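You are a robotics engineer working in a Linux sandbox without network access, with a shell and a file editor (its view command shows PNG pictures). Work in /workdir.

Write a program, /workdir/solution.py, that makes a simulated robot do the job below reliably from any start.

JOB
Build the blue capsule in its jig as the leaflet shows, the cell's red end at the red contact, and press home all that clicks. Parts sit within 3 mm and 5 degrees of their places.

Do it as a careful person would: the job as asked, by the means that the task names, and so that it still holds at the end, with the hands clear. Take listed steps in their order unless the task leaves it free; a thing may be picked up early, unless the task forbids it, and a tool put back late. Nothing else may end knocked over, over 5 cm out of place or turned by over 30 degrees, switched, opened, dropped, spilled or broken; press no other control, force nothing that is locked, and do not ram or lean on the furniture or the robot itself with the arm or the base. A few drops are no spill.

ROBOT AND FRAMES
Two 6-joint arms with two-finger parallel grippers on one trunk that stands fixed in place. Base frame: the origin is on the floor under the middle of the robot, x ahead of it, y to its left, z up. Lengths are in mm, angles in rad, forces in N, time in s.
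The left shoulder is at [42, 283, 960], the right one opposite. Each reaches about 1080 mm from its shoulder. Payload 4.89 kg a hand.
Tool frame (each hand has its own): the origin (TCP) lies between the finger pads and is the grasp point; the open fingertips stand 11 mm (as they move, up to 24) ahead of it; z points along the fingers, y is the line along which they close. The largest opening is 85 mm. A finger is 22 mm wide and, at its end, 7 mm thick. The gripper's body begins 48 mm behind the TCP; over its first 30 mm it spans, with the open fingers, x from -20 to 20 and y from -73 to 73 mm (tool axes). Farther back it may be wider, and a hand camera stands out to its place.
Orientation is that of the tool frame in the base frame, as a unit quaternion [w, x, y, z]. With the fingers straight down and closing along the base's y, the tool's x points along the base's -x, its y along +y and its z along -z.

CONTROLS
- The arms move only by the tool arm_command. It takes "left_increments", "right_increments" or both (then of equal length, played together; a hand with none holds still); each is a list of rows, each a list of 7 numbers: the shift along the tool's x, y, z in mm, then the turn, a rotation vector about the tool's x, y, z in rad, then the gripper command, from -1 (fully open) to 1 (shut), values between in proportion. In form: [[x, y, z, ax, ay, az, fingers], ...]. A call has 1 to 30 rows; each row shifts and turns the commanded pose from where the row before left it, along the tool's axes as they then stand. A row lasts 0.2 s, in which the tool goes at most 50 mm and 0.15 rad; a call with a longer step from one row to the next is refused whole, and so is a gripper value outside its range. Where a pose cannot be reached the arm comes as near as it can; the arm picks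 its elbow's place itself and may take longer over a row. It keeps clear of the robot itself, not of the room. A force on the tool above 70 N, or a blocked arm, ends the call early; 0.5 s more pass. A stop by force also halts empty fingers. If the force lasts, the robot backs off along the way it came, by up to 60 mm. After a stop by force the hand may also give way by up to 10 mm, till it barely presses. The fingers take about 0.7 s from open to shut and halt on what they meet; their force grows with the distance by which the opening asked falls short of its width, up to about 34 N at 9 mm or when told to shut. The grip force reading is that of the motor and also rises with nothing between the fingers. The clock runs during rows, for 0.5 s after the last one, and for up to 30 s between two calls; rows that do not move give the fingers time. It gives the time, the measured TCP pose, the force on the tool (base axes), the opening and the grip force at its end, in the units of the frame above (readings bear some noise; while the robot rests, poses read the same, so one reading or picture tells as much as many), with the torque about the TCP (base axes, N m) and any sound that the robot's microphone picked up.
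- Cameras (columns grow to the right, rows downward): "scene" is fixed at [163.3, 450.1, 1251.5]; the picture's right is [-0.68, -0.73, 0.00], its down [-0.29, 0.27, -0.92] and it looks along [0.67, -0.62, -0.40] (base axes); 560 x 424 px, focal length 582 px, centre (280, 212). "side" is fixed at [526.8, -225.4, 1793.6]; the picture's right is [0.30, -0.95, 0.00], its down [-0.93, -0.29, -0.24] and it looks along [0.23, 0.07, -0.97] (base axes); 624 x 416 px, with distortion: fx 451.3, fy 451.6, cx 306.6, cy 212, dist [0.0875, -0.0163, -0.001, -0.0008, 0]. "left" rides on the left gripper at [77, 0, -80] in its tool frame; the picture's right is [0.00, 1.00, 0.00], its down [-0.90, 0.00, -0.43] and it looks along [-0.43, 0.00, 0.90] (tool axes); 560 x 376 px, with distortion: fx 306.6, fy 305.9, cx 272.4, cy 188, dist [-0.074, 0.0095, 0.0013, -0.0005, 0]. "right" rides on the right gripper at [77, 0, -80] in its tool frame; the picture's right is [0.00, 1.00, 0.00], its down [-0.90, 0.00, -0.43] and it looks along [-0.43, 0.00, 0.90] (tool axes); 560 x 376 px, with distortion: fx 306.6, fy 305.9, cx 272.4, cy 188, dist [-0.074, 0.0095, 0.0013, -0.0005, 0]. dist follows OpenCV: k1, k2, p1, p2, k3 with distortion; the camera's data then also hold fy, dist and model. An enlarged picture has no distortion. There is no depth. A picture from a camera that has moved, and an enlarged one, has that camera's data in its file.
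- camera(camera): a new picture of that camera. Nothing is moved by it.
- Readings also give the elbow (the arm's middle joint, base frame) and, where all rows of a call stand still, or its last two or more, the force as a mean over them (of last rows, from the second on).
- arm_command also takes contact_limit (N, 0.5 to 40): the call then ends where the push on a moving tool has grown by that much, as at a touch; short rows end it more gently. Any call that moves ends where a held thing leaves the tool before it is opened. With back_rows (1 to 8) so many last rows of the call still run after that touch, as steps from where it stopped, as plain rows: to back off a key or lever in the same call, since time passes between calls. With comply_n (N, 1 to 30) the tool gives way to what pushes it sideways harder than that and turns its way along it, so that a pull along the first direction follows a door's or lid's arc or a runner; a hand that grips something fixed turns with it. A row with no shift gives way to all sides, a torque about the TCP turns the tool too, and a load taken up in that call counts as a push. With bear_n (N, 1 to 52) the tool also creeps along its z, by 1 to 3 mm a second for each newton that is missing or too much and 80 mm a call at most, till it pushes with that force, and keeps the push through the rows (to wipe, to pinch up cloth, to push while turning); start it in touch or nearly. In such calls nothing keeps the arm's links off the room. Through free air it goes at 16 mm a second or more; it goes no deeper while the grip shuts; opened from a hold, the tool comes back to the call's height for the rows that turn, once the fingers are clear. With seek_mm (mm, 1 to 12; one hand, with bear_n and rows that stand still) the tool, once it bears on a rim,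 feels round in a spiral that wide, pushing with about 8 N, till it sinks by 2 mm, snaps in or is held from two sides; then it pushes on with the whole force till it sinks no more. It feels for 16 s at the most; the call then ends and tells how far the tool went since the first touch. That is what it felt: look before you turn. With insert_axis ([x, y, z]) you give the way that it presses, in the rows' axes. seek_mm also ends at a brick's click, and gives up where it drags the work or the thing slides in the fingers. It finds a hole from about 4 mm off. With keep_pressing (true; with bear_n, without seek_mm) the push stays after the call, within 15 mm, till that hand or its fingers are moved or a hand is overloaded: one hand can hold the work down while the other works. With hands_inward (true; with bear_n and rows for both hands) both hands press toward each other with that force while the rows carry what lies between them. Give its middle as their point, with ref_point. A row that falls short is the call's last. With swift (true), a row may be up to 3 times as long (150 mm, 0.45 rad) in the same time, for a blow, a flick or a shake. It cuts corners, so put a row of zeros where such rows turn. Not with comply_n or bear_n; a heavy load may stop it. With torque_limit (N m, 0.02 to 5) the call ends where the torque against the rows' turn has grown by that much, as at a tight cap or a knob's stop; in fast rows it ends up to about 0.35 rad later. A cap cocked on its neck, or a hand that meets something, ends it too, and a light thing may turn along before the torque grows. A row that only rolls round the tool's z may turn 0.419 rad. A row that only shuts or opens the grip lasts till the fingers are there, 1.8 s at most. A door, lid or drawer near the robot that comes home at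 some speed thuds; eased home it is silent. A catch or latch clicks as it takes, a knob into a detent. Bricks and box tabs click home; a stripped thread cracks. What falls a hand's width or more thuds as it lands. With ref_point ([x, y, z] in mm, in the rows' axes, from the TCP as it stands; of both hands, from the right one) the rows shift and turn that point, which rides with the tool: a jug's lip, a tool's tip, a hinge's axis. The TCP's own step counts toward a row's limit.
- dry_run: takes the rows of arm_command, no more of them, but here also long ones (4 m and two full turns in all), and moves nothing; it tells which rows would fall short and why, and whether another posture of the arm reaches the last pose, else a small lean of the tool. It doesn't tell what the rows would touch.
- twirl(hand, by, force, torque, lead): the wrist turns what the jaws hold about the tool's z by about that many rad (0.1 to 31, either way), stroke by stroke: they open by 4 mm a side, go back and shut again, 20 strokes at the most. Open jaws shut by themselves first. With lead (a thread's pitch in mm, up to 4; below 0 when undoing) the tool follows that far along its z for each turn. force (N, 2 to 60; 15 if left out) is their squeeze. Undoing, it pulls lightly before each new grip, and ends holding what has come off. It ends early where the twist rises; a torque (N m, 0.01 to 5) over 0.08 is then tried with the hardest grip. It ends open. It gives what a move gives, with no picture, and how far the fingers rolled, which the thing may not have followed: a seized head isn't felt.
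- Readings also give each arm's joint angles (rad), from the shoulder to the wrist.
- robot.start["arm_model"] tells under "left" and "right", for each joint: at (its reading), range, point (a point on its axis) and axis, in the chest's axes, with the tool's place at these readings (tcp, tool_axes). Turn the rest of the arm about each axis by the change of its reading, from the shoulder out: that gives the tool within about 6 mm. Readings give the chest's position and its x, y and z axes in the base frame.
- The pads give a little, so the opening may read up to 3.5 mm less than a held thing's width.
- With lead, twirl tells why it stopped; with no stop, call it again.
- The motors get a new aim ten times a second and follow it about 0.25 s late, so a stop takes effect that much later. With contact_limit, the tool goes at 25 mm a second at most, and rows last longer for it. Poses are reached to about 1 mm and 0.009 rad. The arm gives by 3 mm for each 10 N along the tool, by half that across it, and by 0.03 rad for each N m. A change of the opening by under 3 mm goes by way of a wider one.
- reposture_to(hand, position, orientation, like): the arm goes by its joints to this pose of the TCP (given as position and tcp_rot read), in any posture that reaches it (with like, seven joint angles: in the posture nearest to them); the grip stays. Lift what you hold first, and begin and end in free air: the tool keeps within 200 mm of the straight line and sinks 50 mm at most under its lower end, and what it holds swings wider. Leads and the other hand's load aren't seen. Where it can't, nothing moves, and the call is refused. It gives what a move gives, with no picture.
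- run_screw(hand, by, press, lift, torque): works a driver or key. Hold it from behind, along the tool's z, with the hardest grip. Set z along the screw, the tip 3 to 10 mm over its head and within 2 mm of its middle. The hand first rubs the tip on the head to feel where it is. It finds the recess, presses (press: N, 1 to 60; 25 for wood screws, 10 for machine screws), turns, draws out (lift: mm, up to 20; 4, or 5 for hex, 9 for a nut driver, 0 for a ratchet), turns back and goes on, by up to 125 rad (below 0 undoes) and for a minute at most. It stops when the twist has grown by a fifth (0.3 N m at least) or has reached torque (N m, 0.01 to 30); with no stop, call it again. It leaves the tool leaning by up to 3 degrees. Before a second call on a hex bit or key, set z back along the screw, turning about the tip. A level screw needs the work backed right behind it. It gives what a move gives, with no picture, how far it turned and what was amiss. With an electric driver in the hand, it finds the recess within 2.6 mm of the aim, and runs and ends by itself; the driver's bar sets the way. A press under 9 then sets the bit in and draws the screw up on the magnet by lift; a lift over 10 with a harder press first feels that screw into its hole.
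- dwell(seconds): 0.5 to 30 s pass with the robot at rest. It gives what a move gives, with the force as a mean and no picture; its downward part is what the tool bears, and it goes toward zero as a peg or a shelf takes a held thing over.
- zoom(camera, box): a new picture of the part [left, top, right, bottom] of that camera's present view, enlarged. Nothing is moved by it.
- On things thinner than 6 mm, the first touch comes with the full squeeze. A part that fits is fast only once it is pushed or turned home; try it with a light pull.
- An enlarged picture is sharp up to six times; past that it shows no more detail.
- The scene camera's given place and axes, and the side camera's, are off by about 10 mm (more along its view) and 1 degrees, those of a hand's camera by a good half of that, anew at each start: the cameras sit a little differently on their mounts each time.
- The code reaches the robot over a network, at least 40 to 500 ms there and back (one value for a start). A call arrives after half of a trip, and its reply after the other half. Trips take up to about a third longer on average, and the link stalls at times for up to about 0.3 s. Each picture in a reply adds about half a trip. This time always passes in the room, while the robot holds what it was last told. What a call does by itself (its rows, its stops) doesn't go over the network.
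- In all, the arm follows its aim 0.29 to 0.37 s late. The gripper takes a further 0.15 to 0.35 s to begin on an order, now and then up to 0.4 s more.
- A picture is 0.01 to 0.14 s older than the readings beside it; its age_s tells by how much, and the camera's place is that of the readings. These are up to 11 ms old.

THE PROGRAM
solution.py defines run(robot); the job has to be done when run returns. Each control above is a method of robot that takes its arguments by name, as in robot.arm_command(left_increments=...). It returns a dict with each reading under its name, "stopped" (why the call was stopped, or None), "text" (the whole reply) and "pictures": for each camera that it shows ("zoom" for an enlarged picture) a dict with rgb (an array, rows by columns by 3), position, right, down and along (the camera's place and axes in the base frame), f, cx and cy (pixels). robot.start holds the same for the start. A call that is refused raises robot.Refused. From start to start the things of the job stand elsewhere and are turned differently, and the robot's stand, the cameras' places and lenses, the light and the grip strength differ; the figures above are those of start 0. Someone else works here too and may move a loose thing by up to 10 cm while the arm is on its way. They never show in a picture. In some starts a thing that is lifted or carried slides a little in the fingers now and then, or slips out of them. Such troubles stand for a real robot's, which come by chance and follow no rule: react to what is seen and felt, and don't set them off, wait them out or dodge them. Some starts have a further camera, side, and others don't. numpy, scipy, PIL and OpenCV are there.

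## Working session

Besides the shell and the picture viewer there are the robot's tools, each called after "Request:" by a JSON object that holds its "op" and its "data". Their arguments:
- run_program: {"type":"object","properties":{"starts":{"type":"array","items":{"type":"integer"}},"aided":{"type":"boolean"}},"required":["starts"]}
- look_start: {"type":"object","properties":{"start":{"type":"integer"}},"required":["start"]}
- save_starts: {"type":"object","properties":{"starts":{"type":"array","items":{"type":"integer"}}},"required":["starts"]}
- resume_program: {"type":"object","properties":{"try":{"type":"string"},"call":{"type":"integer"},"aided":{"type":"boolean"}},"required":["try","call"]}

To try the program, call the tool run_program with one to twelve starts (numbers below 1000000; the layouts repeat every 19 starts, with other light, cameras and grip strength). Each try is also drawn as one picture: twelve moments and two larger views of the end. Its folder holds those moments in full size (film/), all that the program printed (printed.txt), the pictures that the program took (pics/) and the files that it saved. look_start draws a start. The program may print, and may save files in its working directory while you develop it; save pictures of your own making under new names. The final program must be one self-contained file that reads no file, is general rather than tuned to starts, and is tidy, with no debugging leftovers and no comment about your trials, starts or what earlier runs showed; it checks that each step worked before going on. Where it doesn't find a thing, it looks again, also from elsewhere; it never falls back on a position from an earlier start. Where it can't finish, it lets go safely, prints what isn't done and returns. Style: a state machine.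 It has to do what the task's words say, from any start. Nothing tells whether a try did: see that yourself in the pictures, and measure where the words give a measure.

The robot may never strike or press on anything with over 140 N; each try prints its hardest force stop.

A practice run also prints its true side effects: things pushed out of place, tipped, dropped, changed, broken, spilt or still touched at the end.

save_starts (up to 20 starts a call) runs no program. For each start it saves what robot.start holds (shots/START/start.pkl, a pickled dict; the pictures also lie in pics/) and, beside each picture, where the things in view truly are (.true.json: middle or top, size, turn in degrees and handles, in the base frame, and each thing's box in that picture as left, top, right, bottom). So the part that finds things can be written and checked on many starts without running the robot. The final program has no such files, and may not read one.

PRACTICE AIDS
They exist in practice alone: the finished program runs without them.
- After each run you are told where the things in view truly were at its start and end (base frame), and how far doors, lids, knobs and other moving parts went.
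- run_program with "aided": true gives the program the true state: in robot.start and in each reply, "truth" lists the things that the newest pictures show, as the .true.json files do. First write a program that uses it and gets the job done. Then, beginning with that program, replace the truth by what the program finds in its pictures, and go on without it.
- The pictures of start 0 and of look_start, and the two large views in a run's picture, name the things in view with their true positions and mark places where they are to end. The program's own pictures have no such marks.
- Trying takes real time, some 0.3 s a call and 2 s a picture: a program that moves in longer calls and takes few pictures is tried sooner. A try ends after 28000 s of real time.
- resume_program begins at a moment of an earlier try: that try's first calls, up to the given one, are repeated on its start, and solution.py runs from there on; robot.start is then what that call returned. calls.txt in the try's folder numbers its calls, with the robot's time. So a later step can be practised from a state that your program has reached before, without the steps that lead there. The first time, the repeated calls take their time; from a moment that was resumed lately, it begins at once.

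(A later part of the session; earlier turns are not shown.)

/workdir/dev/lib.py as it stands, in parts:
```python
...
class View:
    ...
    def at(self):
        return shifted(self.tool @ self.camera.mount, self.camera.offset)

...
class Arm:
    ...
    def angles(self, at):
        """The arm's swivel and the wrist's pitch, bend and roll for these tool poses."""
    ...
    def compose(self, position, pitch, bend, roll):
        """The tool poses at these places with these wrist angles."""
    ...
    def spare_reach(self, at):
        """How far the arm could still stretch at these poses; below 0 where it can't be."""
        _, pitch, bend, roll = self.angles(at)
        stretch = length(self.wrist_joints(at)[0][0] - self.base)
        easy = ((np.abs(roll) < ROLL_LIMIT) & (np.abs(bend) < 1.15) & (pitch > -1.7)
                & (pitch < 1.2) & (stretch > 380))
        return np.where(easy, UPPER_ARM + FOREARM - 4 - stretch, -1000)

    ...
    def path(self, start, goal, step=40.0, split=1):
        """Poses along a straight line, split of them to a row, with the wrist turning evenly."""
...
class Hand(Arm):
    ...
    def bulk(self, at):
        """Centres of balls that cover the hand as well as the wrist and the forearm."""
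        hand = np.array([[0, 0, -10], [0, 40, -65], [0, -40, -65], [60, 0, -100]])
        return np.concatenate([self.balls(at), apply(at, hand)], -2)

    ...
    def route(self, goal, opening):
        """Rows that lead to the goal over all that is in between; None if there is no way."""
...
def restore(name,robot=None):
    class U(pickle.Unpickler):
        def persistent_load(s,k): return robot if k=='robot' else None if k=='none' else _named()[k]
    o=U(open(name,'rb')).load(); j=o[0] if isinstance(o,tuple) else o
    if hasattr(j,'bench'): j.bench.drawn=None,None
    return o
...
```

```bash
cd /workdir && cat src/55_scout.py src/60_grasping.py src/65_handling.py src/68_steps.py
```

```text
# ---------------------------------------------------------------------- finding things

WORK_AREA = np.array([[540.0, -760.0], [1160.0, 470.0]])  # what the two arms reach of a table ahead


def within(points, area):
    return ((points[..., :2] > area[0]) & (points[..., :2] < area[1])).all(-1)


def crossing(eye_a, rays_a, eye_b, rays_b):
    """Where pairs of rays come nearest to each other, and how near."""
    normals = np.cross(rays_a, rays_b)
    reach = dot(np.cross(eye_b - eye_a, rays_b), normals) / np.maximum(dot(normals, normals), 1e-9)
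    gap = dot(unit(normals), eye_b - eye_a)
    return eye_a + rays_a * reach[..., None] + unit(normals) * gap[..., None] / 2, np.abs(gap)


def table_colour(views, level):
    colours = []
    for view in views:
        pixels = np.stack(grid(*(np.arange(0, size, 5) for size in view.size)), -1)
        colours.append(view.colours(pixels[None, within(view.on_level(pixels, level), WORK_AREA)])[0])
    colours = np.concatenate(colours)
    return np.median(colours[colours[:, 1] > np.percentile(colours[:, 1], 40)], 0)


def stereo_points(first, second):
    """The places of the small marks that both views show."""
    sift = cv2.SIFT_create(contrastThreshold=0.02)
    (marks_a, codes_a), (marks_b, codes_b) = (
        sift.detectAndCompute(cv2.cvtColor(view.picture["rgb"], cv2.COLOR_RGB2GRAY), None)
        for view in (first, second))
    pairs = np.array([(marks_a[best.queryIdx].pt, marks_b[best.trainIdx].pt)
                      for best, rival in cv2.BFMatcher().knnMatch(codes_a, codes_b, 2)
                      if best.distance < 0.8 * rival.distance]).reshape(-1, 2, 2)
    points, gaps = crossing(first.eye, first.rays(pairs[:, 0]), second.eye, second.rays(pairs[:, 1]))
    return points[gaps < 12]


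def leaflet_shape(points, level):
    """The leaflet is the one tall thing near the work: a leaning sheet on a stand."""
    points = points[(points[:, 2] > level + 30) & within(points, WORK_AREA + [[0, 0], [250, 0]])]
    if len(points) < 20:
        raise Trouble("the leaflet is not in sight")
    a, b, c = points[np.random.default_rng(0).integers(len(points), size=(3, 500))]
    normals = unit(np.cross(b - a, c - a))
    flat = (np.abs(dot(points - a[:, None], normals[:, None])) < 8) & (length(normals[:, :2]) > 0.7)[:, None]
    points = points[flat[flat.sum(1).argmax()]]
    points = points[cKDTree(points).query(points, 3)[0][:, -1] < 60]
    if len(points) < 20:
        raise Trouble("the leaflet is not in sight")
    normal = np.linalg.svd(points - points.mean(0))[2][-1]
    sheet = pose(points.mean(0), axes_from(Z, normal * -np.sign(normal[0])))
    across, up, _ = apply(inverse(sheet), points).T
    foot = (level - sheet[2, 3]) / sheet[2, 1]
    left, right, top = across.min() - 25, across.max() + 25, up.max() + 25
    faces = box("white", (left + right) / 2, (foot + top) / 2, (right - left) / 2, (top - foot) / 2, -1, 0)
    return Shape([(apply(sheet, corners), paint) for corners, paint in faces[-1:]])


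def blobs(view, paint, smallest, largest, level, narrowest=1):
    """The middle pixels of the patches of a paint whose area, in square mm, is in this range."""
    mask = likeness(view.tones(view.image[::2, ::2] / np.float32(256)), PAINT[paint]) > 0.5
    mask[mask] = view.inside(2 * np.argwhere(mask)[:, ::-1])
    mask = cv2.morphologyEx(mask.astype(np.uint8), cv2.MORPH_OPEN, np.ones((narrowest, narrowest)))
    _, _, stats, middles = cv2.connectedComponentsWithStats(mask)
    middles, areas = 2 * middles[1:], 4.0 * stats[1:, cv2.CC_STAT_AREA]
    areas *= (apply(inverse(view.at), view.on_level(middles, level))[:, 2] / view.focal) ** 2
    middles = middles[(areas > smallest) & (areas < largest)]
    return middles[view.shows(view.on_level(middles, level))]


def convex(mask):
    filled = mask.astype(np.uint8)
    if mask.any():
        cv2.fillConvexPoly(filled, cv2.convexHull(cv2.findNonZero(filled)), 1)
    return filled > 0


class Panorama(View):
    """Enlarged pictures from one place, joined into one that looks straight down on an area."""

    PER_MM = 1.8

    def __init__(self, hand, area, level):
        eye = apply(hand.at @ hand.camera.mount, np.zeros(3))
        x, y = (np.arange(low, high, 1 / self.PER_MM, np.float32) for low, high in area.T)
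        ground = np.stack(np.broadcast_arrays(x, y[::-1, None], np.float32(level)), -1)
        whole = hand.picture([0, 0, *hand.camera.size])
        hand.bench.screen([whole], eye, np.inf, but=hand.bench.things)
        coarse = ground[::8, ::8]
        image = whole.colours(whole.pixels(ground))
        self.mask = whole.shows(coarse.reshape(-1, 3)).reshape(coarse.shape[:2])
        table = likeness(whole.tones(image[::8, ::8]) * np.float32([0.8, 1, 1]), PAINT["table"]) > 0.5
        table = ndimage.binary_opening(table & self.mask, iterations=2)
        self.mask &= ndimage.binary_dilation(convex(table), iterations=4)
        self.table = coarse[table]
        image, wanted = image / whole.exposure, self.mask.copy()
        for _ in range(8):
            if wanted.mean() < 0.015:
                break
            need = ndimage.uniform_filter(wanted * 1.0, (40, 58), mode="constant")
            need = ndimage.gaussian_filter(need, 5, mode="constant") * wanted
            view = hand.look(coarse.reshape(-1, 3)[need.argmax()], 215)
            pixels = view.pixels(ground)
            new = view.inside(pixels)
            image[new] = view.colours(pixels)[new] / view.exposure
            wanted &= ~new[::8, ::8]
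        picture = {"rgb": np.clip(image, 0, 255).astype(np.uint8), "position": eye, "down": -Y, "along": -Z,
                   "f": self.PER_MM * (eye[2] - level), "cx": self.PER_MM * (eye[0] - x[0]) + 0.5,
                   "cy": self.PER_MM * (y[-1] - eye[1]) + 0.5}
        camera = Camera(picture)
        camera.table_colour = hand.camera.table_colour
        super().__init__(camera, picture, whole.hands)

    def inside(self, pixels):
        columns, rows = np.clip(pixels / 8 + 0.5, 0, np.array(self.mask.shape[::-1]) - 1).astype(int).T
        return super().inside(pixels) & self.mask[rows, columns]

    def rings(self):
        """For two small radii, the middle pixels of round outlines and how round they are."""
        field = Patch.edge_field(self.tones(self.image / np.float32(256)))
        y, x = np.mgrid[-27:28, -27:28]
        found = {}
        for radius in (7.2, 10.8):
            ring = np.exp(-0.5 * (np.hypot(x, y) / self.PER_MM - radius) ** 2) / (2 * np.pi * radius * self.PER_MM)
            score = sum(cv2.filter2D(field[..., i], -1, ring * wave(2 * np.arctan2(y, x)))
                        for i, wave in enumerate((np.cos, np.sin)))
            peaks = (score > 0.25) & (score == cv2.dilate(score, np.ones((31, 31))))
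            found[radius] = list(zip(np.argwhere(peaks)[:, ::-1], score[peaks]))
        return found

    def leads(self, kind, level):
        """Pixels at which a thing of this kind may lie, each with how likely that is."""
        size = kind.shape.radius
        leads = [(pixel, 0.45) for pixel in blobs(self, kind.paints[0], 0.2 * size ** 2, 4 * size ** 2, level,
                                                  41 if kind in BLOCKS else 1)]
        if size < 27:
            leads += self.rings[min(self.rings, key=lambda radius: abs(radius - kind.hold.halves[1]))]
        square = np.stack(grid(*[np.linspace(-0.35, 0.35, 9)] * 2), -1) * size * self.PER_MM
        for pixel, form in leads:
            tones = self.tones(self.colours((pixel + square)[None]))
            share = sum(likeness(tones, PAINT[paint]).mean() for paint in kind.paints)
            if share > 0.15:
                yield pixel, form * min(2 * share, 1)


def views_of(views, place, radius, most=3):
    """Those of the views that show most of what lies round a place."""
    probes = place + all_directions(24)[:13] * radius * [0.8, 0.8, 0.3]
    shares = np.array([view.shows(probes).mean() for view in views])
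    return [views[i] for i in np.argsort(-shares)[:most] if shares[i] > max(0.3, 0.7 * shares.max())]


def overlap(a, b):
    """Whether two things claim the same room."""
    small, large = sorted((a, b), key=lambda thing: thing.kind.shape.radius)
    low, high = large.kind.shape.corners.min(0) + 2, large.kind.shape.corners.max(0) - 2
    low[2], high[2] = -np.inf if large.kind in BLOCKS else low[2], 0 if large.kind in (JIG, LOWER_SHELL) else high[2] + 3
    inner = apply(inverse(large.at), small.middle)
    return bool(((inner > low) & (inner < high)).all()) or length(a.middle - b.middle) < 11


def sightings(bench, views, kind, wanted, barred=()):
    """The things of a kind that some panoramas show away from the barred places, the surest first."""
    terrain, leads, tried, found = bench.terrain(), [], [], []
    flat = [thing for thing in bench.things if thing.kind in BLOCKS]
    for view in bench.screen(views, np.zeros(3), np.inf, but=flat):
        for pixel, odds in view.leads(kind, bench.level):
            ray = view.on_level(pixel, bench.level + np.arange(60, 9, -2)[:, None])
            leads.append((odds, ray[np.r_[ray[:-1, 2] < terrain.heights(ray[:-1], 1) + 10, True].argmax()]))
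    doubt = 8 + 0.2 * kind.shape.radius
    for _, place in sorted(leads, key=lambda lead: -lead[0]):
        if len(tried) >= 12 * wanted or sum(thing.grade > SURE_GRADE for thing in found) >= wanted:
            break
        taken = tried + [thing.middle for thing in bench.things + found if thing.kind in PARTS]
        if not bench.on_table(place) or any(length(place - old) < doubt for old in taken):
            continue
        tried.append(place)
        chosen = views_of(views, place, kind.shape.radius)
        if chosen:
            thing = recognise(kind, chosen, place, doubt, bench.level, terrain)
            rivals = [other for other in found if other.grade > thing.grade]
            if (thing.grade > LEAST_GRADE and all(length(thing.middle - old) > 12 for old in barred)
                    and not any(overlap(thing, other) for other in bench.things + rivals)):
                found = [other for other in found if not overlap(thing, other)] + [thing]
    return sorted(found, key=lambda thing: -thing.grade)


def sameness(sights, views, point, enough=0.8):
    """A cost for looking at a point from nearly where it has been seen from already."""
    return 2 * np.max([np.zeros(len(sights))]
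                      + [enough - angle_between(sights, view.eye - point) for view in views], 0)
# --------------------------------------------------------------------- choosing a grasp

Plan = collections.namedtuple("Plan", "cost hand width pick goal")
NO_PLAN = Plan(np.inf, None, 0.0, None, None)
PICK_PLAY, RELEASE_PLAY = 8.0, 5.0  # how much wider than the part the fingers open
CRAMPED = {8: 0.15, 4: 0.5, 2: 1.5, 1: np.inf}  # what it costs to pass within so many mm of something


def way_out(tool):
    """The steepest direction in which the open fingers leave a part."""
    closing = tool[:3, 1]
    return unit(Z - closing * closing[2])


def stance_costs(hand, tools, openings, terrain, exact=True, gap=1.2):
    """How awkward these tool poses are; infinite where the hand can't be. Roughly, they cost less."""
    tilt, slope = angle_between(tools[:, :3, 2], -Z), np.abs(tools[:, 2, 1])
    costs = np.where((tilt < 1.15) & (slope < 0.7), 1.5 * tilt ** 2 + 3 * slope ** 2, np.inf)
    live = np.flatnonzero(np.isfinite(costs))
    if len(live):
        spare, roll = hand.spare_reach(shifted(tools[live], 30 * Z)), np.abs(hand.angles(tools[live])[3])
        costs[live] += (np.where(spare > 8, 0.6 * np.maximum(1 - spare / 60, 0), np.inf)
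                        + 0.03 * roll + 2 * np.maximum(roll - 2.5, 0))
    tips = np.concatenate([fingertip_points(opening, 3.3 if exact else 30) for opening in openings])
    live = np.flatnonzero(np.isfinite(costs))
    for batch in np.array_split(live, len(live) * len(tips) // 300000 + 1):
        points = apply(tools[batch], tips)
        for margin, cost in CRAMPED.items():
            tight = terrain.headroom(points, margin) < gap
            batch, points = batch[tight], points[tight]
            costs[batch] += cost
    live = np.flatnonzero(np.isfinite(costs))
    if len(live):
        body = body_points(max(openings))[np.s_[:] if exact else np.s_[::12]]
        costs[live[(terrain.headroom(apply(tools[live], body), 12) < 4)
                   | (terrain.headroom(hand.balls(tools[live]), 45) < 45)]] = np.inf
    return costs


def cheapest_grasp(hand, grasps, ends, terrain, to_beat):
    """The grasp that suits both ends of a carry. Each end is a choice of poses for the part.

    All pairings are costed roughly; only those that could be the best are looked at closely.
    """
    tools = [end[None] @ grasps.tools[:, None] for end in ends]
    openings = [(grasps.width, grasps.width + play) for play in (PICK_PLAY, RELEASE_PLAY)]
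    costs = [stance_costs(hand, at.reshape(-1, 4, 4), opening, terrain, exact=False).reshape(at.shape[:2])
             for at, opening in zip(tools, openings)]
    rough = [np.ones(table.shape, bool) for table in costs]
    while True:
        totals = grasps.costs + costs[0].min(1) + 1.5 * costs[1].min(1)
        leading = np.argsort(totals)[:min(40, np.sum(totals < to_beat))]
        if not len(leading):
            return NO_PLAN
        choices = [table[leading].argmin(1) for table in costs]
        first, pick, place = leading[0], choices[0][0], choices[1][0]
        if not rough[0][first, pick] and not rough[1][first, place]:
            return Plan(totals[first], hand, grasps.width, tools[0][first, pick], ends[1][place])
        for end, choice in enumerate(choices):
            new = rough[end][leading, choice]
            cells = leading[new], choice[new]
            costs[end][cells] = stance_costs(hand, tools[end][cells], openings[end], terrain)
            rough[end][cells] = False


def plan_carry(hands, thing, goals, grasp_sets):
    """The easiest way for one of the hands to take a thing to one of these poses."""
    best = NO_PLAN
    terrain = hands[0].bench.terrain(but=[thing])
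    for hand, grasps in itertools.product(hands, grasp_sets):
        if len(grasps.tools):
            plan = cheapest_grasp(hand, grasps, (thing.at @ thing.kind.symmetries, goals), terrain, best.cost)
            best = plan if plan.hand else best
    return best


def free_spots(bench, hands, thing):
    """Roomy places on the bare table that both hands reach, the best first."""
    terrain = bench.terrain(but=[thing])
    bare = np.zeros(terrain.SIZE, np.uint8)
    cv2.fillConvexPoly(bare, (bench.table - terrain.CORNER)[:, ::-1].astype(np.int32), 1)
    bare[terrain.maps[0] > bench.level + 3] = 0
    places = np.stack(grid(np.arange(600, 950, 10), np.arange(-350, 350, 10), [bench.level]), -1)
    room = cv2.distanceTransform(bare, cv2.DIST_L2, 5).take(terrain.cells(places)) - thing.kind.shape.radius
    far = np.max([length((places - hand.base)[:, :2]) for hand in hands], 0)
    costs = np.where(room > 8, 0.03 * np.maximum(55 - room, 0) + 0.01 * np.maximum(far - 840, 0) + far / 2000, np.inf)
    while np.isfinite(costs.min()):
        place = places[costs.argmin()]
        yield place
        costs[length(places - place) < 80] = np.inf


def resting_poses(kind, place, ways_up):
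    """Poses in which a thing rests on a place in one of these ways, turned to any side."""
    poses = (spin(around(16)[:, None] * Z)[:, None] @ ways_up).reshape(-1, 4, 4)
    feet = np.c_[apply(poses, kind.shape.middle)[:, :2], apply(poses, kind.shape.corners)[..., 2].min(1)]
    return shifted(poses, place - feet)
# ------------------------------------------------------------------------ handling parts

class Fitter(Hand):
    """A hand that takes, fits and presses parts."""

    @property
    def load_at(self):
        return self.at @ self.load.at

    def holds(self):
        return self.load is not None and -4.5 < self.opening - self.load_width < 2.0

    def tool_for(self, at):
        """The tool pose that puts the load at this pose."""
        return at @ inverse(self.load.at)

    def inspect(self, place, radius):
        """Close views of a place from several sides."""
        views, distance = [], max(190, 2.3 * radius)
        for slant in (0.95, 0.6, 0.35):
            self.go_and_see(place, [distance, distance + 70, distance + 160], lambda tools, sights: (
                np.abs(angle_between(sights, Z) - slant) + sameness(sights, views, place)))
            views.append(self.look(place, 2 * radius + 12))
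        return views

    def clear_of(self, thing, tool):
        """The shift that takes the fingers from a grasp to just above the thing."""
        way = way_out(tool)
        rise = (apply(thing.at, thing.kind.shape.corners)[:, 2].max()
                - apply(tool, fingertip_points(30, 30))[:, 2].min())
        return way * (rise + 12) / way[2]

    def take(self, thing, plan):
        """From above a thing, goes down, grips it and lifts it."""
        above = self.aim.copy()
        self.feel(plan.pick[:3, 3] - self.at[:3, 3], 5, step=3)
        if length(self.at[:3, 3] - plan.pick[:3, 3]) > 2.5:
            self.move(above, step=10)
            raise Trouble(f"the fingers met something beside the {thing.kind.name}")
        self.set_fingers(0)
        self.load, self.load_width = thing, plan.width
        if not self.holds():
            self.load = None
            self.set_fingers(plan.width + PICK_PLAY)
            self.move(above, step=10)
            raise Trouble(f"the grip on the {thing.kind.name} failed")
        self.bench.things.remove(thing)
        thing.at = inverse(self.at) @ thing.at
        thing.at[1, 3] -= apply(thing.at, np.array(thing.kind.hold.centre))[1]
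        self.move(shifted(self.aim, 15 * Z), step=5)

    def gauge_load(self, views):
        """Fits the load's pose in the fingers to these views; it may have slid or turned there."""
        kind, expected = self.load.kind, self.load_at

        def judged(thing):
            """Whatever else it does, a held part stays midway between the pads."""
            held = inverse(self.at) @ kind.nearest(thing.at, expected, by_sight=True)
            astray = abs(apply(held, np.array(kind.hold.centre))[1]) + 15 * abs(held[1, 2] - self.load.at[1, 2])
            return Thing(kind, held, thing.grade - 0.1 * max(astray - 2, 0))

        seen = judged(fitted(kind, views, expected, (3, 2, 1.2, 0.7, 0.4)))
        g0=seen.grade
        if seen.grade < SURE_GRADE:
            other = judged(recognise(kind, views, apply(expected, kind.shape.middle), 10, -np.inf))
            log('      searched', other.grade, kind.offset(other.at, self.load.at))
            seen = other if other.grade > seen.grade + 0.05 else seen
        log('    in hand', g0, seen.grade, kind.offset(seen.at, self.load.at))
        if seen.grade < 0.3:
            raise Trouble(f"the {kind.name} is not seen between the fingers")
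        self.load.at = seen.at

    def handiest(self, goals):
        """Of these poses for the load, that which the hand takes most easily; None if it can't."""
        tools, width = self.tool_for(goals), self.load_width
        costs = stance_costs(self, tools, (width, width + RELEASE_PLAY), self.bench.terrain(), gap=0)
        costs += 0.3 * length(np.transpose(self.angles(tools)[1:]) - self.angles(self.aim)[1:])
        return goals[costs.argmin()] if np.isfinite(costs.min()) else None

    def back_off(self):
        """Goes straight up out of whatever is near. A load that is held fast down there is let go."""
        self.set_fingers(self.asked_opening)
        lack = min(FLYING_HEIGHT - self.headroom(self.aim, [self.opening]), 80)
        if lack > 2 and self.feel(lack * Z, 14, step=5) and self.holds():
            self.release()

    def lower(self, goal, limit, step=2.0):
        """Lowers the load till it bears with this force. Gives its height above the goal."""
        self.feel((goal[2, 3] - self.load_at[2, 3] - 2 - 0.4 * limit) * Z, limit, step)
        log('    lower', limit, self.load_at[:3,3]-goal[:3,3], 'F', self.force)
        return self.load_at[2, 3] - goal[2, 3]

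    def release(self, play=RELEASE_PLAY):
        """Lets go of the load and draws the fingers off it."""
        thing, self.load.at = self.load, self.load_at
        self.load = None
        self.bench.things.append(thing)
        self.set_fingers(self.load_width + play)
        self.move(shifted(self.aim, self.clear_of(thing, self.aim)), step=6)

    def press(self, point, force):
        """Presses straight down on a point with the shut fingertips."""
        yaw, azimuth, slant = grid(around(12), around(8), [0, 0.2, 0.4, 0.6])
        axes = axes_from(direction(yaw), -direction(azimuth, slant))
        tools = pose(point - axes[..., 2] * tip_length(0), axes)
        tools = shifted(tools, (point[2] + 3 - apply(tools, fingertip_points(0, 30))[..., 2].min(1))[:, None] * Z)
        costs = stance_costs(self, tools, [0], self.bench.terrain()) + 2 * slant
        costs += 0.1 * np.abs(self.angles(tools)[3] - self.angles(self.aim)[3])
        if not np.isfinite(costs.min()):
            raise Trouble(f"the {self.name} hand can't get at the place to press")
        above = tools[costs.argmin()]
        self.travel(above, 0)
        self.feel(-(8 + 0.4 * force) * Z, force, step=1.5)
        log('    press', force, apply(self.at, fingertip_points(0, 30))[:, 2].min()-point[2], 'F', self.force)
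        self.move(shifted(above, 10 * Z), step=6)
# --------------------------------------------------------------------- the leaflet's steps

# A part's seat is given in its base's frame. It first meets its guides depth mm above the seat,
# and is pushed with the force at most. One that clicks has points to press on, along its base.
Step = collections.namedtuple("Step", "kind base seat depth force press_points", defaults=[()])
STEPS = [
    Step(CELL, LOWER_SHELL, shifted(CELL.rest, [-56.45, 0, 15]), 18.0, 24, [0]),
    Step(SENSOR, LOWER_SHELL, pose([SENSOR_X, 0, FLOOR_Z]), 10.9, 10),
    Step(CARTRIDGE, LOWER_SHELL, pose([CARTRIDGE_X, 0, FLOOR_Z]), 10.9, 10),
    *(Step(BUFFER, LOWER_SHELL, pose([x, 0, FLOOR_Z]), 44.1, 15) for x in (-POST_X, POST_X)),
    Step(BOARD, LOWER_SHELL, pose([-23, 0, PILLAR_Z]), 5.5, 6),
    Step(BEEPER, BOARD, pose([*BEEPER_SOCKET, SOCKET_Z - 5.8]), 5.8, 14, [0]),
    Step(RADIO, BOARD, pose([*RADIO_SOCKET, SOCKET_Z - 5.9]), 5.9, 18, [0]),
    Step(UPPER_SHELL, LOWER_SHELL, pose([0, 0, RIM_Z]), 5.4, 30, [-55, 55]),
    *(Step(PIN, UPPER_SHELL, pose([x, 0, 26 - 13.2]), 13.2, 25, [0]) for x in (-POST_X, POST_X)),
    Step(BUNG, UPPER_SHELL, pose([0, 0, 26 - 5.57]), 5.57, 25, [0]),
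]
```

```bash
cd /workdir && cat dev/harness.py dev/full.py dev/build.sh dev/res.sh dev/lg.sh dev/sub.py dev/t10.py dev/t11.py dev/truth.py dev/mont.py; nproc; free -g; ls runs | tail -20
```

```text
# ---- dev harness
import pickle,time,io,sys,resource,traceback
np.set_printoptions(suppress=True,precision=2,linewidth=200)
_G=globals(); _calls=[0]; _log=None
def log(*a):
    global _log
    if _log is None: _log=open('log.txt','w')
    _log.write(f'[{_calls[0]}] '+' '.join(f'{x:.2f}' if isinstance(x,(float,np.floating)) else str(x).replace('np.float64','').replace('array','') for x in a)+'\n'); _log.flush()
def pstr(at): return f"{at[:3,3].round(1)} yaw {np.degrees(azimuth_of(at[:3,0])):.1f} tilt {np.degrees(angle_between(at[:3,2],Z)):.1f}"
def _named():
    d={k:v for k,v in _G.items() if isinstance(v,(Kind,type)) and not k.startswith('_')}
    d.update(B0=BLOCKS[0],B1=BLOCKS[1]); return d
class _P(pickle.Pickler):
    def persistent_id(s,o):
        if isinstance(o,_Robot): return 'robot'
        if isinstance(o,Terrain): return 'none'
        if isinstance(o,(Kind,type)):
            for k,v in _named().items():
                if v is o: return k
def save(name,o):
    with open(name,'wb') as f: _P(f).dump(o)
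def restore(name,robot=None):
    class U(pickle.Unpickler):
        def persistent_load(s,k): return robot if k=='robot' else None if k=='none' else _named()[k]
    o=U(open(name,'rb')).load(); j=o[0] if isinstance(o,tuple) else o
    if hasattr(j,'bench'): j.bench.drawn=None,None
    return o
class _Robot:
    def __init__(s,r): s.r=r; s.start=r.start; s.Refused=r.Refused
    def __getattr__(s,k):
        def f(**kw):
            _calls[0]+=1; out=getattr(s.r,k)(**kw)
            if k!='zoom':
                extra=[l for l in out['text'].split('\n') if not l.startswith(('left_','right_','clock','chest','left joints','right joints'))]
                if out.get('stopped') or any(e.strip() for e in extra): log('   reply',{a:b for a,b in kw.items() if 'incr' not in a},' / '.join(extra).replace(': the force on the tool changed by as much as was asked; the commanded pose now lies on the row\'s line, as far along as the tool got','')[:400])
            return out if k in('zoom','camera') else dict(out,pictures={})
        return f
def draw(view,items,gamma=.7):
    im=np.ascontiguousarray(((view.picture['rgb'][...,::-1]/255.)**gamma*255).astype('uint8'))
    for shape,at in items:
        t=Trace(shape,view,at,500)
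        if len(t.index)<2: continue
        t.match(at,.5)
        good=(np.abs(t.offset)<max(1.2,.35*t.per_mm))&(t.score>.1)
        for p,g in zip(view.pixels(apply(at,t.points)),good):
            cv2.circle(im,tuple((p*8).astype(int)),6,(0,255,255) if g else (255,0,255),-1,cv2.LINE_AA,3)
    return im
def shots(name,views,items):
    if not views: return
    cv2.imwrite(f'v{_calls[0]:04d}_{name}.jpg',np.hstack([cv2.resize(draw(v,items),(560,376)) for v in views]))
def keep(name,j,views):
    import copy
    vs=[copy.copy(v) for v in views]
    for v in vs: v.image=None; v.screens=None; v.hands=v.hands.astype('f4')
    save(f'k{_calls[0]:04d}_{name}.pkl',(j,vs))
def kept(f):
    j,vs=restore(f)
    for v in vs: v.image=cv2.GaussianBlur(v.picture["rgb"].astype(np.uint16) * 256, (0, 0), 0.7); v.screens=v.hands
    return j,vs
def drive(j,state,until=None):
    try:
        while state:
            log('STATE',state.__name__,len(j.built),'cpu %.0f'%time.process_time(),'clock',max(h.reply['clock'] for h in j.hands))
            if state.__name__ not in ('look_round','calibrate'): j.overviews={}
            for h in j.hands: h.reply=dict(h.reply,pictures={})
            save(f's{_calls[0]:04d}.pkl',(j,state.__name__))
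            if until and until(j,state): break
            try: state=state()
            except (Trouble,j.right.robot.Refused) as t: state=j.after_trouble(state,t)
    except Exception: log(traceback.format_exc()); print("CRASH")
def run(robot):
    j=Job(_Robot(robot)); drive(j,j.look_round,lambda j,s:j.troubles>5 or j.right.reply['clock']>1500)
    log('END',len(j.built),resource.getrusage(0).ru_maxrss); print('built',len(j.built))
cd /workdir; python3 - "$@" <<'P'
import glob,sys
fs=sorted(glob.glob('src/*.py'))
txt='\n\n\n'.join(open(f).read().strip('\n') for f in fs)+'\n'
open("dev/lib.py","w").write(txt+open("dev/harness.py").read())
open('solution.py','w').write(txt+''.join('\n\n'+open(f).read() for f in sys.argv[1:]))
P
python3 -m py_compile solution.py
# res.sh TRY CALL [until-expr] [setup-code]
cd /workdir; cat > dev/x2.py <<P
def run(robot):
    r=_Robot(robot); _calls[0]=$2
    j,s=restore('/workdir/runs/$1/s%04d.pkl'%$2,r)
    ${4:-pass}
    drive(j,getattr(j,s),lambda j,s:${3:-False})
P
bash dev/build.sh dev/harness.py dev/x2.py
grep -v -e 'STATE' -e 'reply {.contact_limit.: [0-9.]*} stopped in row [0-9]* (\w* hand)$' $1/log.txt | sed -E 's/([0-9]\.[0-9]{3})[0-9]+/\1/g; s/  +/ /g' | cut -c1-${2:-200}
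def sub(f,a,b,n=1):
    f='/workdir/'+f; s=open(f).read(); assert a in s,(f,a); open(f,'w').write(s.replace(a,b,n))
def between(f,a,b,new):
    f='/workdir/'+f; s=open(f).read(); i=s.index(a); j=s.index(b,i+1) if b else len(s); open(f,'w').write(s[:i]+new+s[j:])
from dt import *
for d in sys.argv[1:]:
    j,V=restore(d+'/survey.pkl'); b=j.bench; b.unseen=0; b.things=b.things[:2]
    b.table=np.zeros((0,2))
    for v in V: b.extend_table(v.table)
    for k in BLOCKS[::-1]+[UPPER_SHELL,BOARD,CELL,SENSOR,BUFFER,CARTRIDGE,RADIO,BUNG,BEEPER,PIN]:
        n=1+(k in (PIN,BUFFER)); f=sightings(b,V,k,n); b.things+=f[:n]
    built={LOWER_SHELL:j.shell}; done=[]; print(d,pstr(j.shell.at))
    for s in STEPS:
        th=[t for t in b.things if t.kind is s.kind and t not in done][0]; goal=built[s.base].at@s.seat; t=time.time()
        p=plan_carry(j.hands,th,goal@s.kind.symmetries,s.kind.grasps)
        def show(p):
            if not p.hand: return 'none'
            g=inverse(th.kind.nearest(th.at,th.at))@p.pick
            return f'{p.cost:.2f} {p.hand.name} w{p.width:.0f} tilt {np.degrees(angle_between(p.pick[:3,2],-Z)):.0f} tip {apply(g,Z*tip_length(p.width)).round(1)}'
        out=show(p)
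        if not p.hand:
            sp=next(free_spots(b,j.hands,th)); out+=f' ferry {sp.round()} '+show(plan_carry(j.hands,th,resting_poses(s.kind,sp,s.kind.rest),s.kind.grasps))
        print('  ',s.kind.name,th.middle.round(),out,'t %.1f'%(time.time()-t))
        th.at=goal; built[s.kind]=th; done.append(th)
from dt import *
for s in (0,2,5,8,11,13,15,16):
    f=sorted(glob.glob(f'runs/019_start{s}/s*.pkl'))[3]; j,_=restore(f); print(s,j.shell.at[:2,3].round(),j.bench.table.min(0).round(),j.bench.table.max(0).round())
j,V=restore('runs/012_start16/survey.pkl'); ims=[]
for v in V[1:4]:
    im=v.picture['rgb'][...,::-1].copy()
    for p in v.pixels(v.table): cv2.circle(im,tuple(p.astype(int)),2,(0,0,255),-1)
    ims.append(im)
mont(ims,3,scale=.35)
import json,glob,pickle
def truth(s):
    T={}
    for f in glob.glob(f'/workdir/shots/{s}/pics/*.true.json'):
        for t in json.load(open(f))['things']:
            T.setdefault((t['name'],tuple(t['centre'])),dict(t,cams=[]))['cams'].append(f.split('_')[-1].split('.')[0])
    return [T[k] for k in sorted(T)]
if __name__=='__main__':
  for s in range(19):
    d=pickle.load(open(f'/workdir/shots/{s}/start.pkl','rb'))
    print('==',s,d['left_position'],d['right_position'],d['chest position'],d['pictures']['scene']['position'])
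    print('; '.join(f"{t['name']} {[int(x) for x in t['centre']]} y{t['yaw']:.0f}"+(f" t{t['tilt']}" if t['tilt'] else '')+(f" {t['size']}" if 'block' in t['name'] and s<3 else '') for t in truth(s)))
import sys,cv2,numpy as np
def mont(files,cols,out='/workdir/dev/m.png',flip=False,scale=1,label=False):
    ims=[cv2.imread(f) if isinstance(f,str) else f for f in files]
    h,w=ims[0].shape[:2]; w=int(w*scale);h=int(h*scale)
    ims=[cv2.resize(i[::-1,::-1] if flip else i,(w,h),interpolation=cv2.INTER_AREA if scale<1 else cv2.INTER_CUBIC) for i in ims]
    if label:
        for i,f in zip(ims,files): cv2.putText(i,f.split('/')[-1][:-4],(3,14),0,0.5,(0,255,255),1)
    while len(ims)%cols: ims.append(ims[0]*0)
    cv2.imwrite(out,np.vstack([np.hstack(ims[i:i+cols]) for i in range(0,len(ims),cols)]))
if __name__=='__main__':
    o=sys.argv[1].split(',')
    mont(sys.argv[2:],int(o[0]),flip='f' in o,scale=float(o[1]),label='l' in o)
2
               total        used        free      shared  buff/cache   available
Mem:               3           0           3           0           0           3
Swap:              0           0           0
010_start8
011_start1
012_start1
012_start13
012_start16
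012_start4
013_start1
014_start1
015_start1
016_start1
017_start1
018_start1
019_start0
019_start11
019_start13
019_start15
019_start16
019_start2
019_start5
019_start8
```

```bash
cd /workdir && cat dev/dt.py | head -50; bash dev/lg.sh runs/019_start2 170 | grep -v anchor | head -190
```

```text
# dev tools
import sys,glob,pickle,time,builtins; sys.path.insert(0,'/workdir/dev')
import lib
from lib import *
from ba import load
from mont import mont
np.set_printoptions(suppress=True,precision=3,linewidth=200)
P0=pickle.load(open('/workdir/shots/0/start.pkl','rb'))['pictures']['right']
def newcam(): return Camera(P0)
def views(pat,cam): return [View(cam,c,c['hands'] if 'hands' in c else apply(tool_pose(c),gripper_triangles(c.get('opening',85)))) for c in load(pat)]
def draw(view,items,k=1,gamma=1,found=False):
    im=cv2.resize(((view.picture['rgb'][...,::-1]/255.)**gamma*255).astype('uint8'),None,fx=k,fy=k,interpolation=cv2.INTER_CUBIC)
    for shape,at in items:
        t=Trace(shape,view,at,900)
        if len(t.index)<2: continue
        t.match(at,.5)
        good=(np.abs(t.offset)<max(1.2,.35*t.per_mm))&(t.score>.1)
        for p,g in zip(view.pixels(apply(at,t.points)),good):
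            cv2.circle(im,tuple((((p+.5)*k-.5)*8).astype(int)),6,(0,255,255) if g else (255,0,255),-1,cv2.LINE_AA,3)
    return im
def fitdims(build,par,sets,free=None,reaches=(1.5,1,.7,.5,.4,.3),spacing=1.013,prior=.5,fixpose=False):
    """sets: list of [views, pose]; updates par and poses"""
    free=free or list(par); p0=dict(par)
    for reach in reaches:
        S=Shape(build(**par),spacing); D=[]
        for k in free:
            for e in (1e-7,-1e-7):
                S2=Shape(build(**dict(par,**{k:par[k]+e})),spacing)
                if len(S2.edge_points)==len(S.edge_points) and abs(S2.edge_points-S.edge_points).max()<1e-5: break
            else: print('bad',k); S2=S
            D.append((S2.edge_points-S.edge_points)/e)
        D=np.array(D); n=len(free); N=n+6*len(sets)
        H=np.diag(np.r_[np.full(n,1/prior**2),np.full(N-n,1e12 if fixpose else 1e-3)]); g=H@np.r_[[par[k]-p0[k] for k in free],np.zeros(N-n)]; sup=[];ms=[]
        for i,(vs,at) in enumerate(sets):
            for t in traces_of(S,vs,at,1500):
                for r in ((.5,.4) if reach<.8 else ()):
                    t.match(at,r); m,w,_,_=t.equations(at,at[:3,3]); A=t.across; t.slip=-np.linalg.solve(A.T@(A*w[:,None])+np.eye(2)*4,A.T@(m*w))
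                t.match(at,reach); miss,w,bp,_=t.equations(at,at[:3,3]); J=np.zeros((len(miss),N))
                J[:,:n]=np.einsum('ni,kni->nk',bp[:,:3]@at[:3,:3],D[:,t.index]); J[:,n+6*i:n+6*i+6]=bp
                A=t.across; B=J.T@(A*w[:,None]); Ci=np.linalg.inv(A.T@(A*w[:,None])+np.eye(2)*4); H+=J.T@(J*w[:,None])-B@Ci@B.T; g+=J.T@(miss*w)-B@Ci@(A.T@(miss*w)); miss=miss+A@t.slip; sup.append(t.support()); ms.append(np.median(abs(miss))/t.per_mm)
        s=-np.linalg.solve(H,g)*1.2
        for k,d in zip(free,s): par[k]+=d
        for i,st in enumerate(sets): st[1]=nudged(st[1],s[n+6*i:n+6*i+6],st[1][:3,3])
    sd=np.sqrt(np.diag(np.linalg.inv(H)))
    print('support %.2f med %.3f'%(np.mean(sup),np.mean(ms)),', '.join(f'{k}={par[k]:.2f}'+('?' if e>.08 else '') for k,e in zip(free,sd)))
    return Shape(build(**par),spacing)
def pstr(at): return f"{at[:3,3].round(2)} yaw {np.degrees(azimuth_of(at[:3,0])):.2f} tilt {np.degrees(angle_between(at[:3,2],Z)):.2f}"
def cstr(c): return f"{c.error[:3,3].round(2)} {(rotvec(c.error[:3,:3])*1000).round(1)} {c.scale:.4f}"
[93] stock kitting block [783. 143. 747.] 0.76; kitting block [ 738. -391. 749.] 0.97; upper shell [ 875. -398. 752.] 0.98; logger board [ 932. -200. 746.] 0.80; cell [93
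[100] located cell [942.9 210.5 748.6] yaw -19.7 tilt 89.9 0.80 moved [ 0.35 -0.45 -0.55]
[100] plan 4.58 left tilt 0.95 tip [-1.51 -5.63 32.4 ] FERRY [ 607.1 -177.1 748.6] yaw -45.0 tilt 90.0
[102] hover support 0.94
[105] took 18.00 17.90
[105] TROUBLE the left arm finds no clear way
[110] lower 3 [ 0.82 -0.59 -0.02] F [-0.4 -0.9 0.4]
[119] located cell [ 654.7 -178.4 748.9] yaw -42.3 tilt 89.8 0.82 moved [ 1.94 -1.66 0.22]
[119] plan 4.99 right tilt 1.62 tip [-4.12 -4.12 32.4 ] 
[121] hover support 0.80
[124] took 18.00 17.90
[128] in hand 0.72 0.72 (([-0.17, -0.43, 0.14]), (0.002))
[131] lower 5 [-0.41 0.09 5.6 ] F [ 0.2 0.3 -0.3]
[132] reply {'contact_limit': 14.399} heard: snap
[132] lower 14.40 [ 0. 0.04 -0.1 ] F [-3.2 -2.3 11.1]
[141] located sensor [646.9 116.2 740.1] yaw 15.0 tilt 0.2 0.84 moved [-0.21 0.22 -1.12]
[141] plan 2.13 right tilt 0.16 tip [ 0. -0. 21.] 
[144] hover support 0.95
[147] took 21.90 21.90
[151] searched 0.58 (([0.22, 0.55, 0.07]), (0.002))
[151] in hand 0.58 0.58 (([0.21, 0.55, 0.07]), (0.002))
[154] lower 5 [-0.14 -0.24 0.05] F [ 0. -0.5 0.3]
[155] lower 25 [ 0.62 0.06 -0.25] F [-2.4 -2.2 20.6]
[159] seated? 0.46 (([0.72, 0.5 , 0.42]), (0.005)) True
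[166] located drying cartridge [ 922.4 -112.4 746.8] yaw 75.7 tilt 89.9 0.89 moved [0.2 0.19 0.49]
[166] plan 8.44 right tilt 0.19 tip [ 3.46 2. 18. ] FERRY [ 636.6 -103.1 746.7] yaw 70.3 tilt 90.0
[168] hover support 0.96
[171] took 13.70 14.00
[171] TROUBLE the right arm finds no clear way
[175] lower 3 [0.82 0.47 0.34] F [-0.3 0.2 1. ]
[183] located drying cartridge [ 637.9 -114.4 746.9] yaw -105.0 tilt 90.0 0.91 moved [-0.31 -0.27 -0.15]
[183] plan 11.05 left tilt 4.83 tip [ 3.86 -1.04 18. ] FERRY [ 636.6 -116.9 746.7] yaw 25.3 tilt 90.0
[186] hover support 0.96
[189] took 14.20 14.00
[189] TROUBLE the left arm finds no clear way
[194] lower 3 [ 0.08 -0.78 0.2 ] F [ 0. -0.1 0.3]
[203] located drying cartridge [ 602.7 -106.1 746.8] yaw 75.5 tilt 90.0 0.91 moved [ 0.07 0.21 -0.1 ]
[203] plan 15.48 left tilt 13.40 tip [ 1.5 -0.86 20.71] FERRY [ 636.6 -116.9 746.7] yaw 25.3 tilt 90.0
[206] hover support 0.97
[209] took 14.10 14.00
[209] TROUBLE the left arm finds no clear way
[214] lower 3 [ 1.28 -0.06 -0.57] F [-0.1 0.1 1.4]
[223] located drying cartridge [ 602.3 -107. 747. ] yaw 75.8 tilt 90.1 0.89 moved [-1.56 -1.46 0.84]
[223] plan 16.57 right tilt 56.37 tip [-3.56 0.95 7.32] FERRY [ 620. -110. 739.7] yaw 22.5 tilt 0.0
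[225] hover support 0.96
[228] took 13.80 14.00
[230] lower 3 [-0.24 0.93 -0.33] F [1.7 0.3 0. ]
[238] located drying cartridge [ 619.5 -108.8 776. ] yaw 45.3 tilt 180.0 0.82 moved [-0.14 0.28 0.68]
[238] plan 2.62 right tilt 0.03 tip [-0. 0. 22.] 
[240] hover support 0.89
[243] took 14.10 14.00
[247] in hand 0.76 0.76 (([0.15, 0.42, 0.22]), (0.002))
[250] lower 5 [0.03 0.04 0.43] F [ 0.4 -0.9 0.4]
[251] lower 25 [ 0.83 -0.17 0.33] F [ 0.6 -0.3 2.1]
[255] seated? 0.57 (([0.87, 0.81, 0.49]), (0.007)) True
[262] located rubber buffer [864.6 56.9 775.8] yaw 4.7 tilt 180.0 0.90 moved [ 0.19 -0.15 0.26]
[262] plan 3.63 left tilt 22.46 tip [ 3.6 0.96 11.32] 
[264] hover support 0.95
[267] took 22.40 23.00
[271] in hand 0.90 0.90 (([-0.11, 0.16, -0.06]), (0.007))
[274] lower 5 [-0.28 -0.5 42.95] F [0.5 0.1 0.5]
[275] lower 10 [-0.48 0.5 0.06] F [ 0.2 -0.2 1.3]
[276] lower 25 [-0.37 0.56 0.08] F [-2.5 0.2 21. ]
[280] seated? 0.52 (([-0.33, 0.26, 0.16]), (0.004)) True
[287] located rubber buffer [706.9 -17.8 749.3] yaw -32.6 tilt 38.6 0.11 moved [19.07 31.59 4.72]
[299] stock kitting block [783. 143. 747.] 0.76; kitting block [ 738. -391. 749.] 0.97; upper shell [ 875. -398. 752.] 0.98; logger board [ 932. -200. 746.] 0.80; radio m
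[306] located rubber buffer [696. 8.3 775.9] yaw -5.2 tilt 180.0 0.90 moved [ 0.35 -0.33 -0.17]
[306] plan 3.21 right tilt 0.03 tip [-0. 0. 10.33] 
[309] hover support 0.95
[312] took 22.70 23.00
[316] in hand 0.89 0.89 (([ 0.02, 0.64, -0.05]), (0.014))
[319] lower 5 [ 0.36 -0.36 0.36] F [0.5 0.1 0.3]
[320] lower 25 [ 0.66 -0.36 0.26] F [-0.4 -0.2 3.2]
[324] seated? 0.44 (([0.5 , 0.2 , 0.34]), (0.002)) True
[331] located logger board [ 932.2 -199.8 739.7] yaw 88.6 tilt 0.1 0.79 moved [0.15 0.1 0.28]
[331] plan 3.08 right tilt 0.09 tip [-20.06 0. 8.6 ] 
[334] hover support 0.97
[337] took 18.20 17.40
[341] in hand 0.85 0.85 (([0.22, 0.22, 0.07]), (0.014))
[344] lower 5 [0.43 0.18 0.42] F [-0.4 0.1 0.5]
[345] lower 25 [ 0.63 0.38 -0.34] F [-6.1 -2.5 23.1]
[349] seated? 0.74 (([0.55, 0.45, 0.1 ]), (0.016)) True
[356] located beeper module [717.1 -83.7 739.7] yaw -33.8 tilt 0.1 0.87 moved [ 0.03 0.03 -0.81]
[356] plan 3.86 right tilt 0.06 tip [-0. 0. 8.9] 
[358] hover support 0.95
[361] took 13.80 13.94
[365] in hand 0.88 0.88 (([ 0.07, -0.31, -0. ]), (0.020))
[365] legs [-1.61 -1.58 -1.53 -1.49 -1.47 -1.47 -1.47 -1.49 -1.51 -1.55 -1.6 -1.6 -1.49 -1.11 -0.64 -0.51 -0.69 -1.15 -1.53 -1.61]
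[370] board 0.85 (([-0.02, -0.24, -0.05]), (0.001))
[370] in hand 0.85 0.85 (([-0.47, -0.24, 0.16]), (0.005))
[373] lower 5 [-0.33 0.71 5.56] F [ 0.7 -0.3 -0.3]
[374] reply {'contact_limit': 10} heard: snap / stopped in row 10 (right hand)
[374] lower 10 [-0.33 0.41 0.26] F [ 0. -0.8 0.9]
[383] located radio module [651.7 57.2 739.6] yaw -102.1 tilt 1.0 0.86 moved [-0.12 0.16 -0.56]
[383] plan 2.28 right tilt 0.98 tip [-0. 0. 9.15] 
[386] hover support 1.00
[389] took 14.80 14.60
[393] board 0.85 (([-0.56, 0.08, 0.03]), (0.009))
[393] in hand 0.72 0.72 (([ 0.07, 0.16, -0.29]), (0.006))
[396] lower 5 [-0.36 -0.08 3.18] F [ 0.4 -0.1 0.9]
[397] reply {'contact_limit': 10.799} heard: snap / stopped in row 9 (right hand)
[397] lower 10.80 [-0.06 0.02 0.28] F [-0.6 0. 1.7]
[406] located upper shell [ 874.8 -398. 739. ] yaw -95.9 tilt 0.0 0.98 moved [-0.05 0.39 0.24]
[406] plan 1.69 right tilt 0.04 tip [-0. 0. 2.67] 
[409] hover support 0.99
[412] took 58.20 57.50
[416] in hand 0.75 0.75 (([-0.14, 0.01, -0.9 ]), (0.021))
[419] reply {'contact_limit': 5} heard: snap / stopped in row 9 (right hand)
[419] lower 5 [ 0.08 -0.25 0.48] F [-1.2 0. 1.3]
[428] located push pin [ 702.2 -142.2 740.3] yaw -23.6 tilt 0.2 0.81 moved [0.04 0.2 0.2 ]
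[428] plan 4.32 right tilt 0.22 tip [ 0. 0. 16.4] 
[430] hover support 0.94
[433] took 13.60 13.92
[437] in hand 0.75 0.75 (([-0.26, 0.09, -0.03]), (0.002))
[440] lower 5 [ 0.19 -0.25 5.69] F [-0.3 0.7 -0.1]
[441] reply {'contact_limit': 15.0} heard: snap
[441] lower 15.00 [ 0.19 -0.25 0.19] F [-3.1 -0.7 10.1]
[443] TROUBLE the left arm finds no clear way
[453] located push pin [ 947. -274. 739.9] yaw -33.2 tilt 0.3 0.88 moved [-0.46 2.06 -2.32]
[453] plan 4.75 right tilt 0.25 tip [ 0. -0. 16.4] 
[455] hover support 0.96
[458] took 14.10 13.92
[462] searched 0.68 (([ 0.05, 0.33, -0.07]), (0.007))
[462] in hand 0.69 0.69 (([ 0.01, 0.34, -0.05]), (0.007))
[465] lower 5 [0.54 0.36 5.84] F [-0.4 0.7 -1.4]
[466] reply {'contact_limit': 15.0} heard: snap / stopped in row 12 (right hand)
[466] lower 15.00 [ 0.39 0.18 -0.06] F [0.8 0.1 1.7]
[475] located rubber bung [ 699.9 -263.7 740. ] yaw 11.2 tilt 0.2 0.93 moved [0.14 0.23 0.69]
[475] plan 4.31 right tilt 0.15 tip [ 0. -0. 8.4] 
[477] hover support 0.96
[480] took 19.00 18.94
[484] in hand 0.83 0.83 (([-0.33, -0.16, -0.43]), (0.017))
[487] lower 5 [-0.1 -0.29 4.02] F [ 0.7 -0.1 -0.8]
[488] reply {'contact_limit': 10} heard: snap / stopped in row 9 (right hand)
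[488] lower 10 [ 0.7 -0.49 0.62] F [0. 0.5 0.4]
[490] TROUBLE the right arm finds no clear way
[493] TROUBLE the right arm finds no clear way
[495] TROUBLE the right arm finds no clear way
[497] TROUBLE the right arm finds no clear way
[499] TROUBLE the right arm finds no clear way
[501] TROUBLE the right arm finds no clear way
[501] END 12 433980
```

```bash
cd /workdir && export OMP_NUM_THREADS=1; pkill -f mem.txt; cat > dev/t12.py <<'E'
from dt import *
for f in ['runs/019_start2/s0490.pkl','runs/019_start2/s0443.pkl','runs/019_start2/s0499.pkl']:
    j,s=restore(f); print(f,s)
    for h in j.hands:
        gap=lambda at: cKDTree(h.other.bulk(h.other.at)).query(h.bulk(at))[0].min(-1)
        roll=np.clip(h.angles(h.aim)[3],-2,2); goal=h.compose(h.home[:3,3],*roll*Z)
        print(h.name,h.at[:3,3].round(),np.round(h.angles(h.at),2),gap(h.at).round(),gap(h.path(h.aim,goal)).round(),h.spare_reach(h.path(h.aim,goal)).round()[:4],h.route(goal,h.opening) is not None)
E
cd dev && python3 t12.py 2>&1 | head; cd ..; python3 dev/t12.py; for s in 0 5 8 11 13 15 16; do echo == $s; grep -e TROUBLE -e END runs/019_start$s/log.txt | cut -c1-90 | uniq -f1 | head -20; done
```

```text
Traceback (most recent call last):
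  File "/workdir/dev/t12.py", line 3, in <module>
    j,s=restore(f); print(f,s)
        ~~~~~~~^^^
  File "/workdir/dev/lib.py", line 2169, in restore
    o=U(open(name,'rb')).load(); j=o[0] if isinstance(o,tuple) else o
        ~~~~^^^^^^^^^^^
FileNotFoundError: [Errno 2] No such file or directory: 'runs/019_start2/s0490.pkl'
runs/019_start2/s0490.pkl recover
right [ 808. -146.  845.] [ 0.18 -0.01  0.02  0.18] 123.0 [ 88.  58.  43.  55.  49.  65.  85.  85.  97. 115. 129. 151. 179.] [147. 175. 201. 226.] False
left [ 684. -206.  848.] [ 0.83 -0.37 -0.81 -1.96] 123.0 [115. 116. 117. 127. 147. 173. 203. 236. 269. 302. 337. 374. 412. 451. 492. 534. 577. 621. 666.] [116. 146. 175. 203.] True
runs/019_start2/s0443.pkl recover
right [809. -72. 846.] [0.27 0.   0.   0.16] 110.0 [ 87.  62.  54.  71.  76.  90. 104. 123. 149. 180. 214. 249. 281. 314.] [116. 146. 174. 201.] False
left [ 651. -148.  920.] [ 0.68 -0.52 -0.25 -0.33] 110.0 [109. 120. 140. 164. 192. 220. 246. 274. 303. 334. 365. 398. 431. 466. 501. 537. 575.] [214. 237. 259. 280.] False
runs/019_start2/s0499.pkl recover
right [ 808. -146.  853.] [ 0.18 -0.01  0.02  0.18] 122.0 [ 89.  60.  47.  60.  53.  68.  88.  87.  99. 116. 130. 152. 179.] [145. 173. 200. 225.] False
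left [ 684. -206.  849.] [ 0.83 -0.38 -0.81 -1.96] 122.0 [114. 118. 118. 127. 146. 172. 202. 235. 270. 304. 338. 375. 412. 452. 492. 534. 577. 621. 666.] [116. 146. 175. 203.] True
== 0
[108] TROUBLE the left arm finds no clear way
[129] TROUBLE the left arm was stopped: stopped in row 1 (left hand): the held thing left 
[139] TROUBLE the right arm finds no clear way
[175] END 1 413040
== 5
[102] TROUBLE the right arm finds no clear way
[223] TROUBLE the left arm finds no clear way
[332] TROUBLE the beeper module does not enter its guides
[376] TROUBLE there is no way to take the upper shell
[416] END 8 464760
== 8
[105] TROUBLE the left arm finds no clear way
[158] TROUBLE the right arm finds no clear way
[169] END 2 417756
== 11
[170] TROUBLE there is no way to take the drying cartridge
[183] TROUBLE the left arm finds no clear way
[408] TROUBLE the beeper module does not enter its guides
[539] TROUBLE there is no way to take the radio module
[579] END 7 442376
== 13
[276] END 0 321804
== 15
[366] TROUBLE there is no way to take the beeper module
[406] END 6 433636
== 16
[101] TROUBLE the right arm finds no clear way
[267] END 0 305452
```

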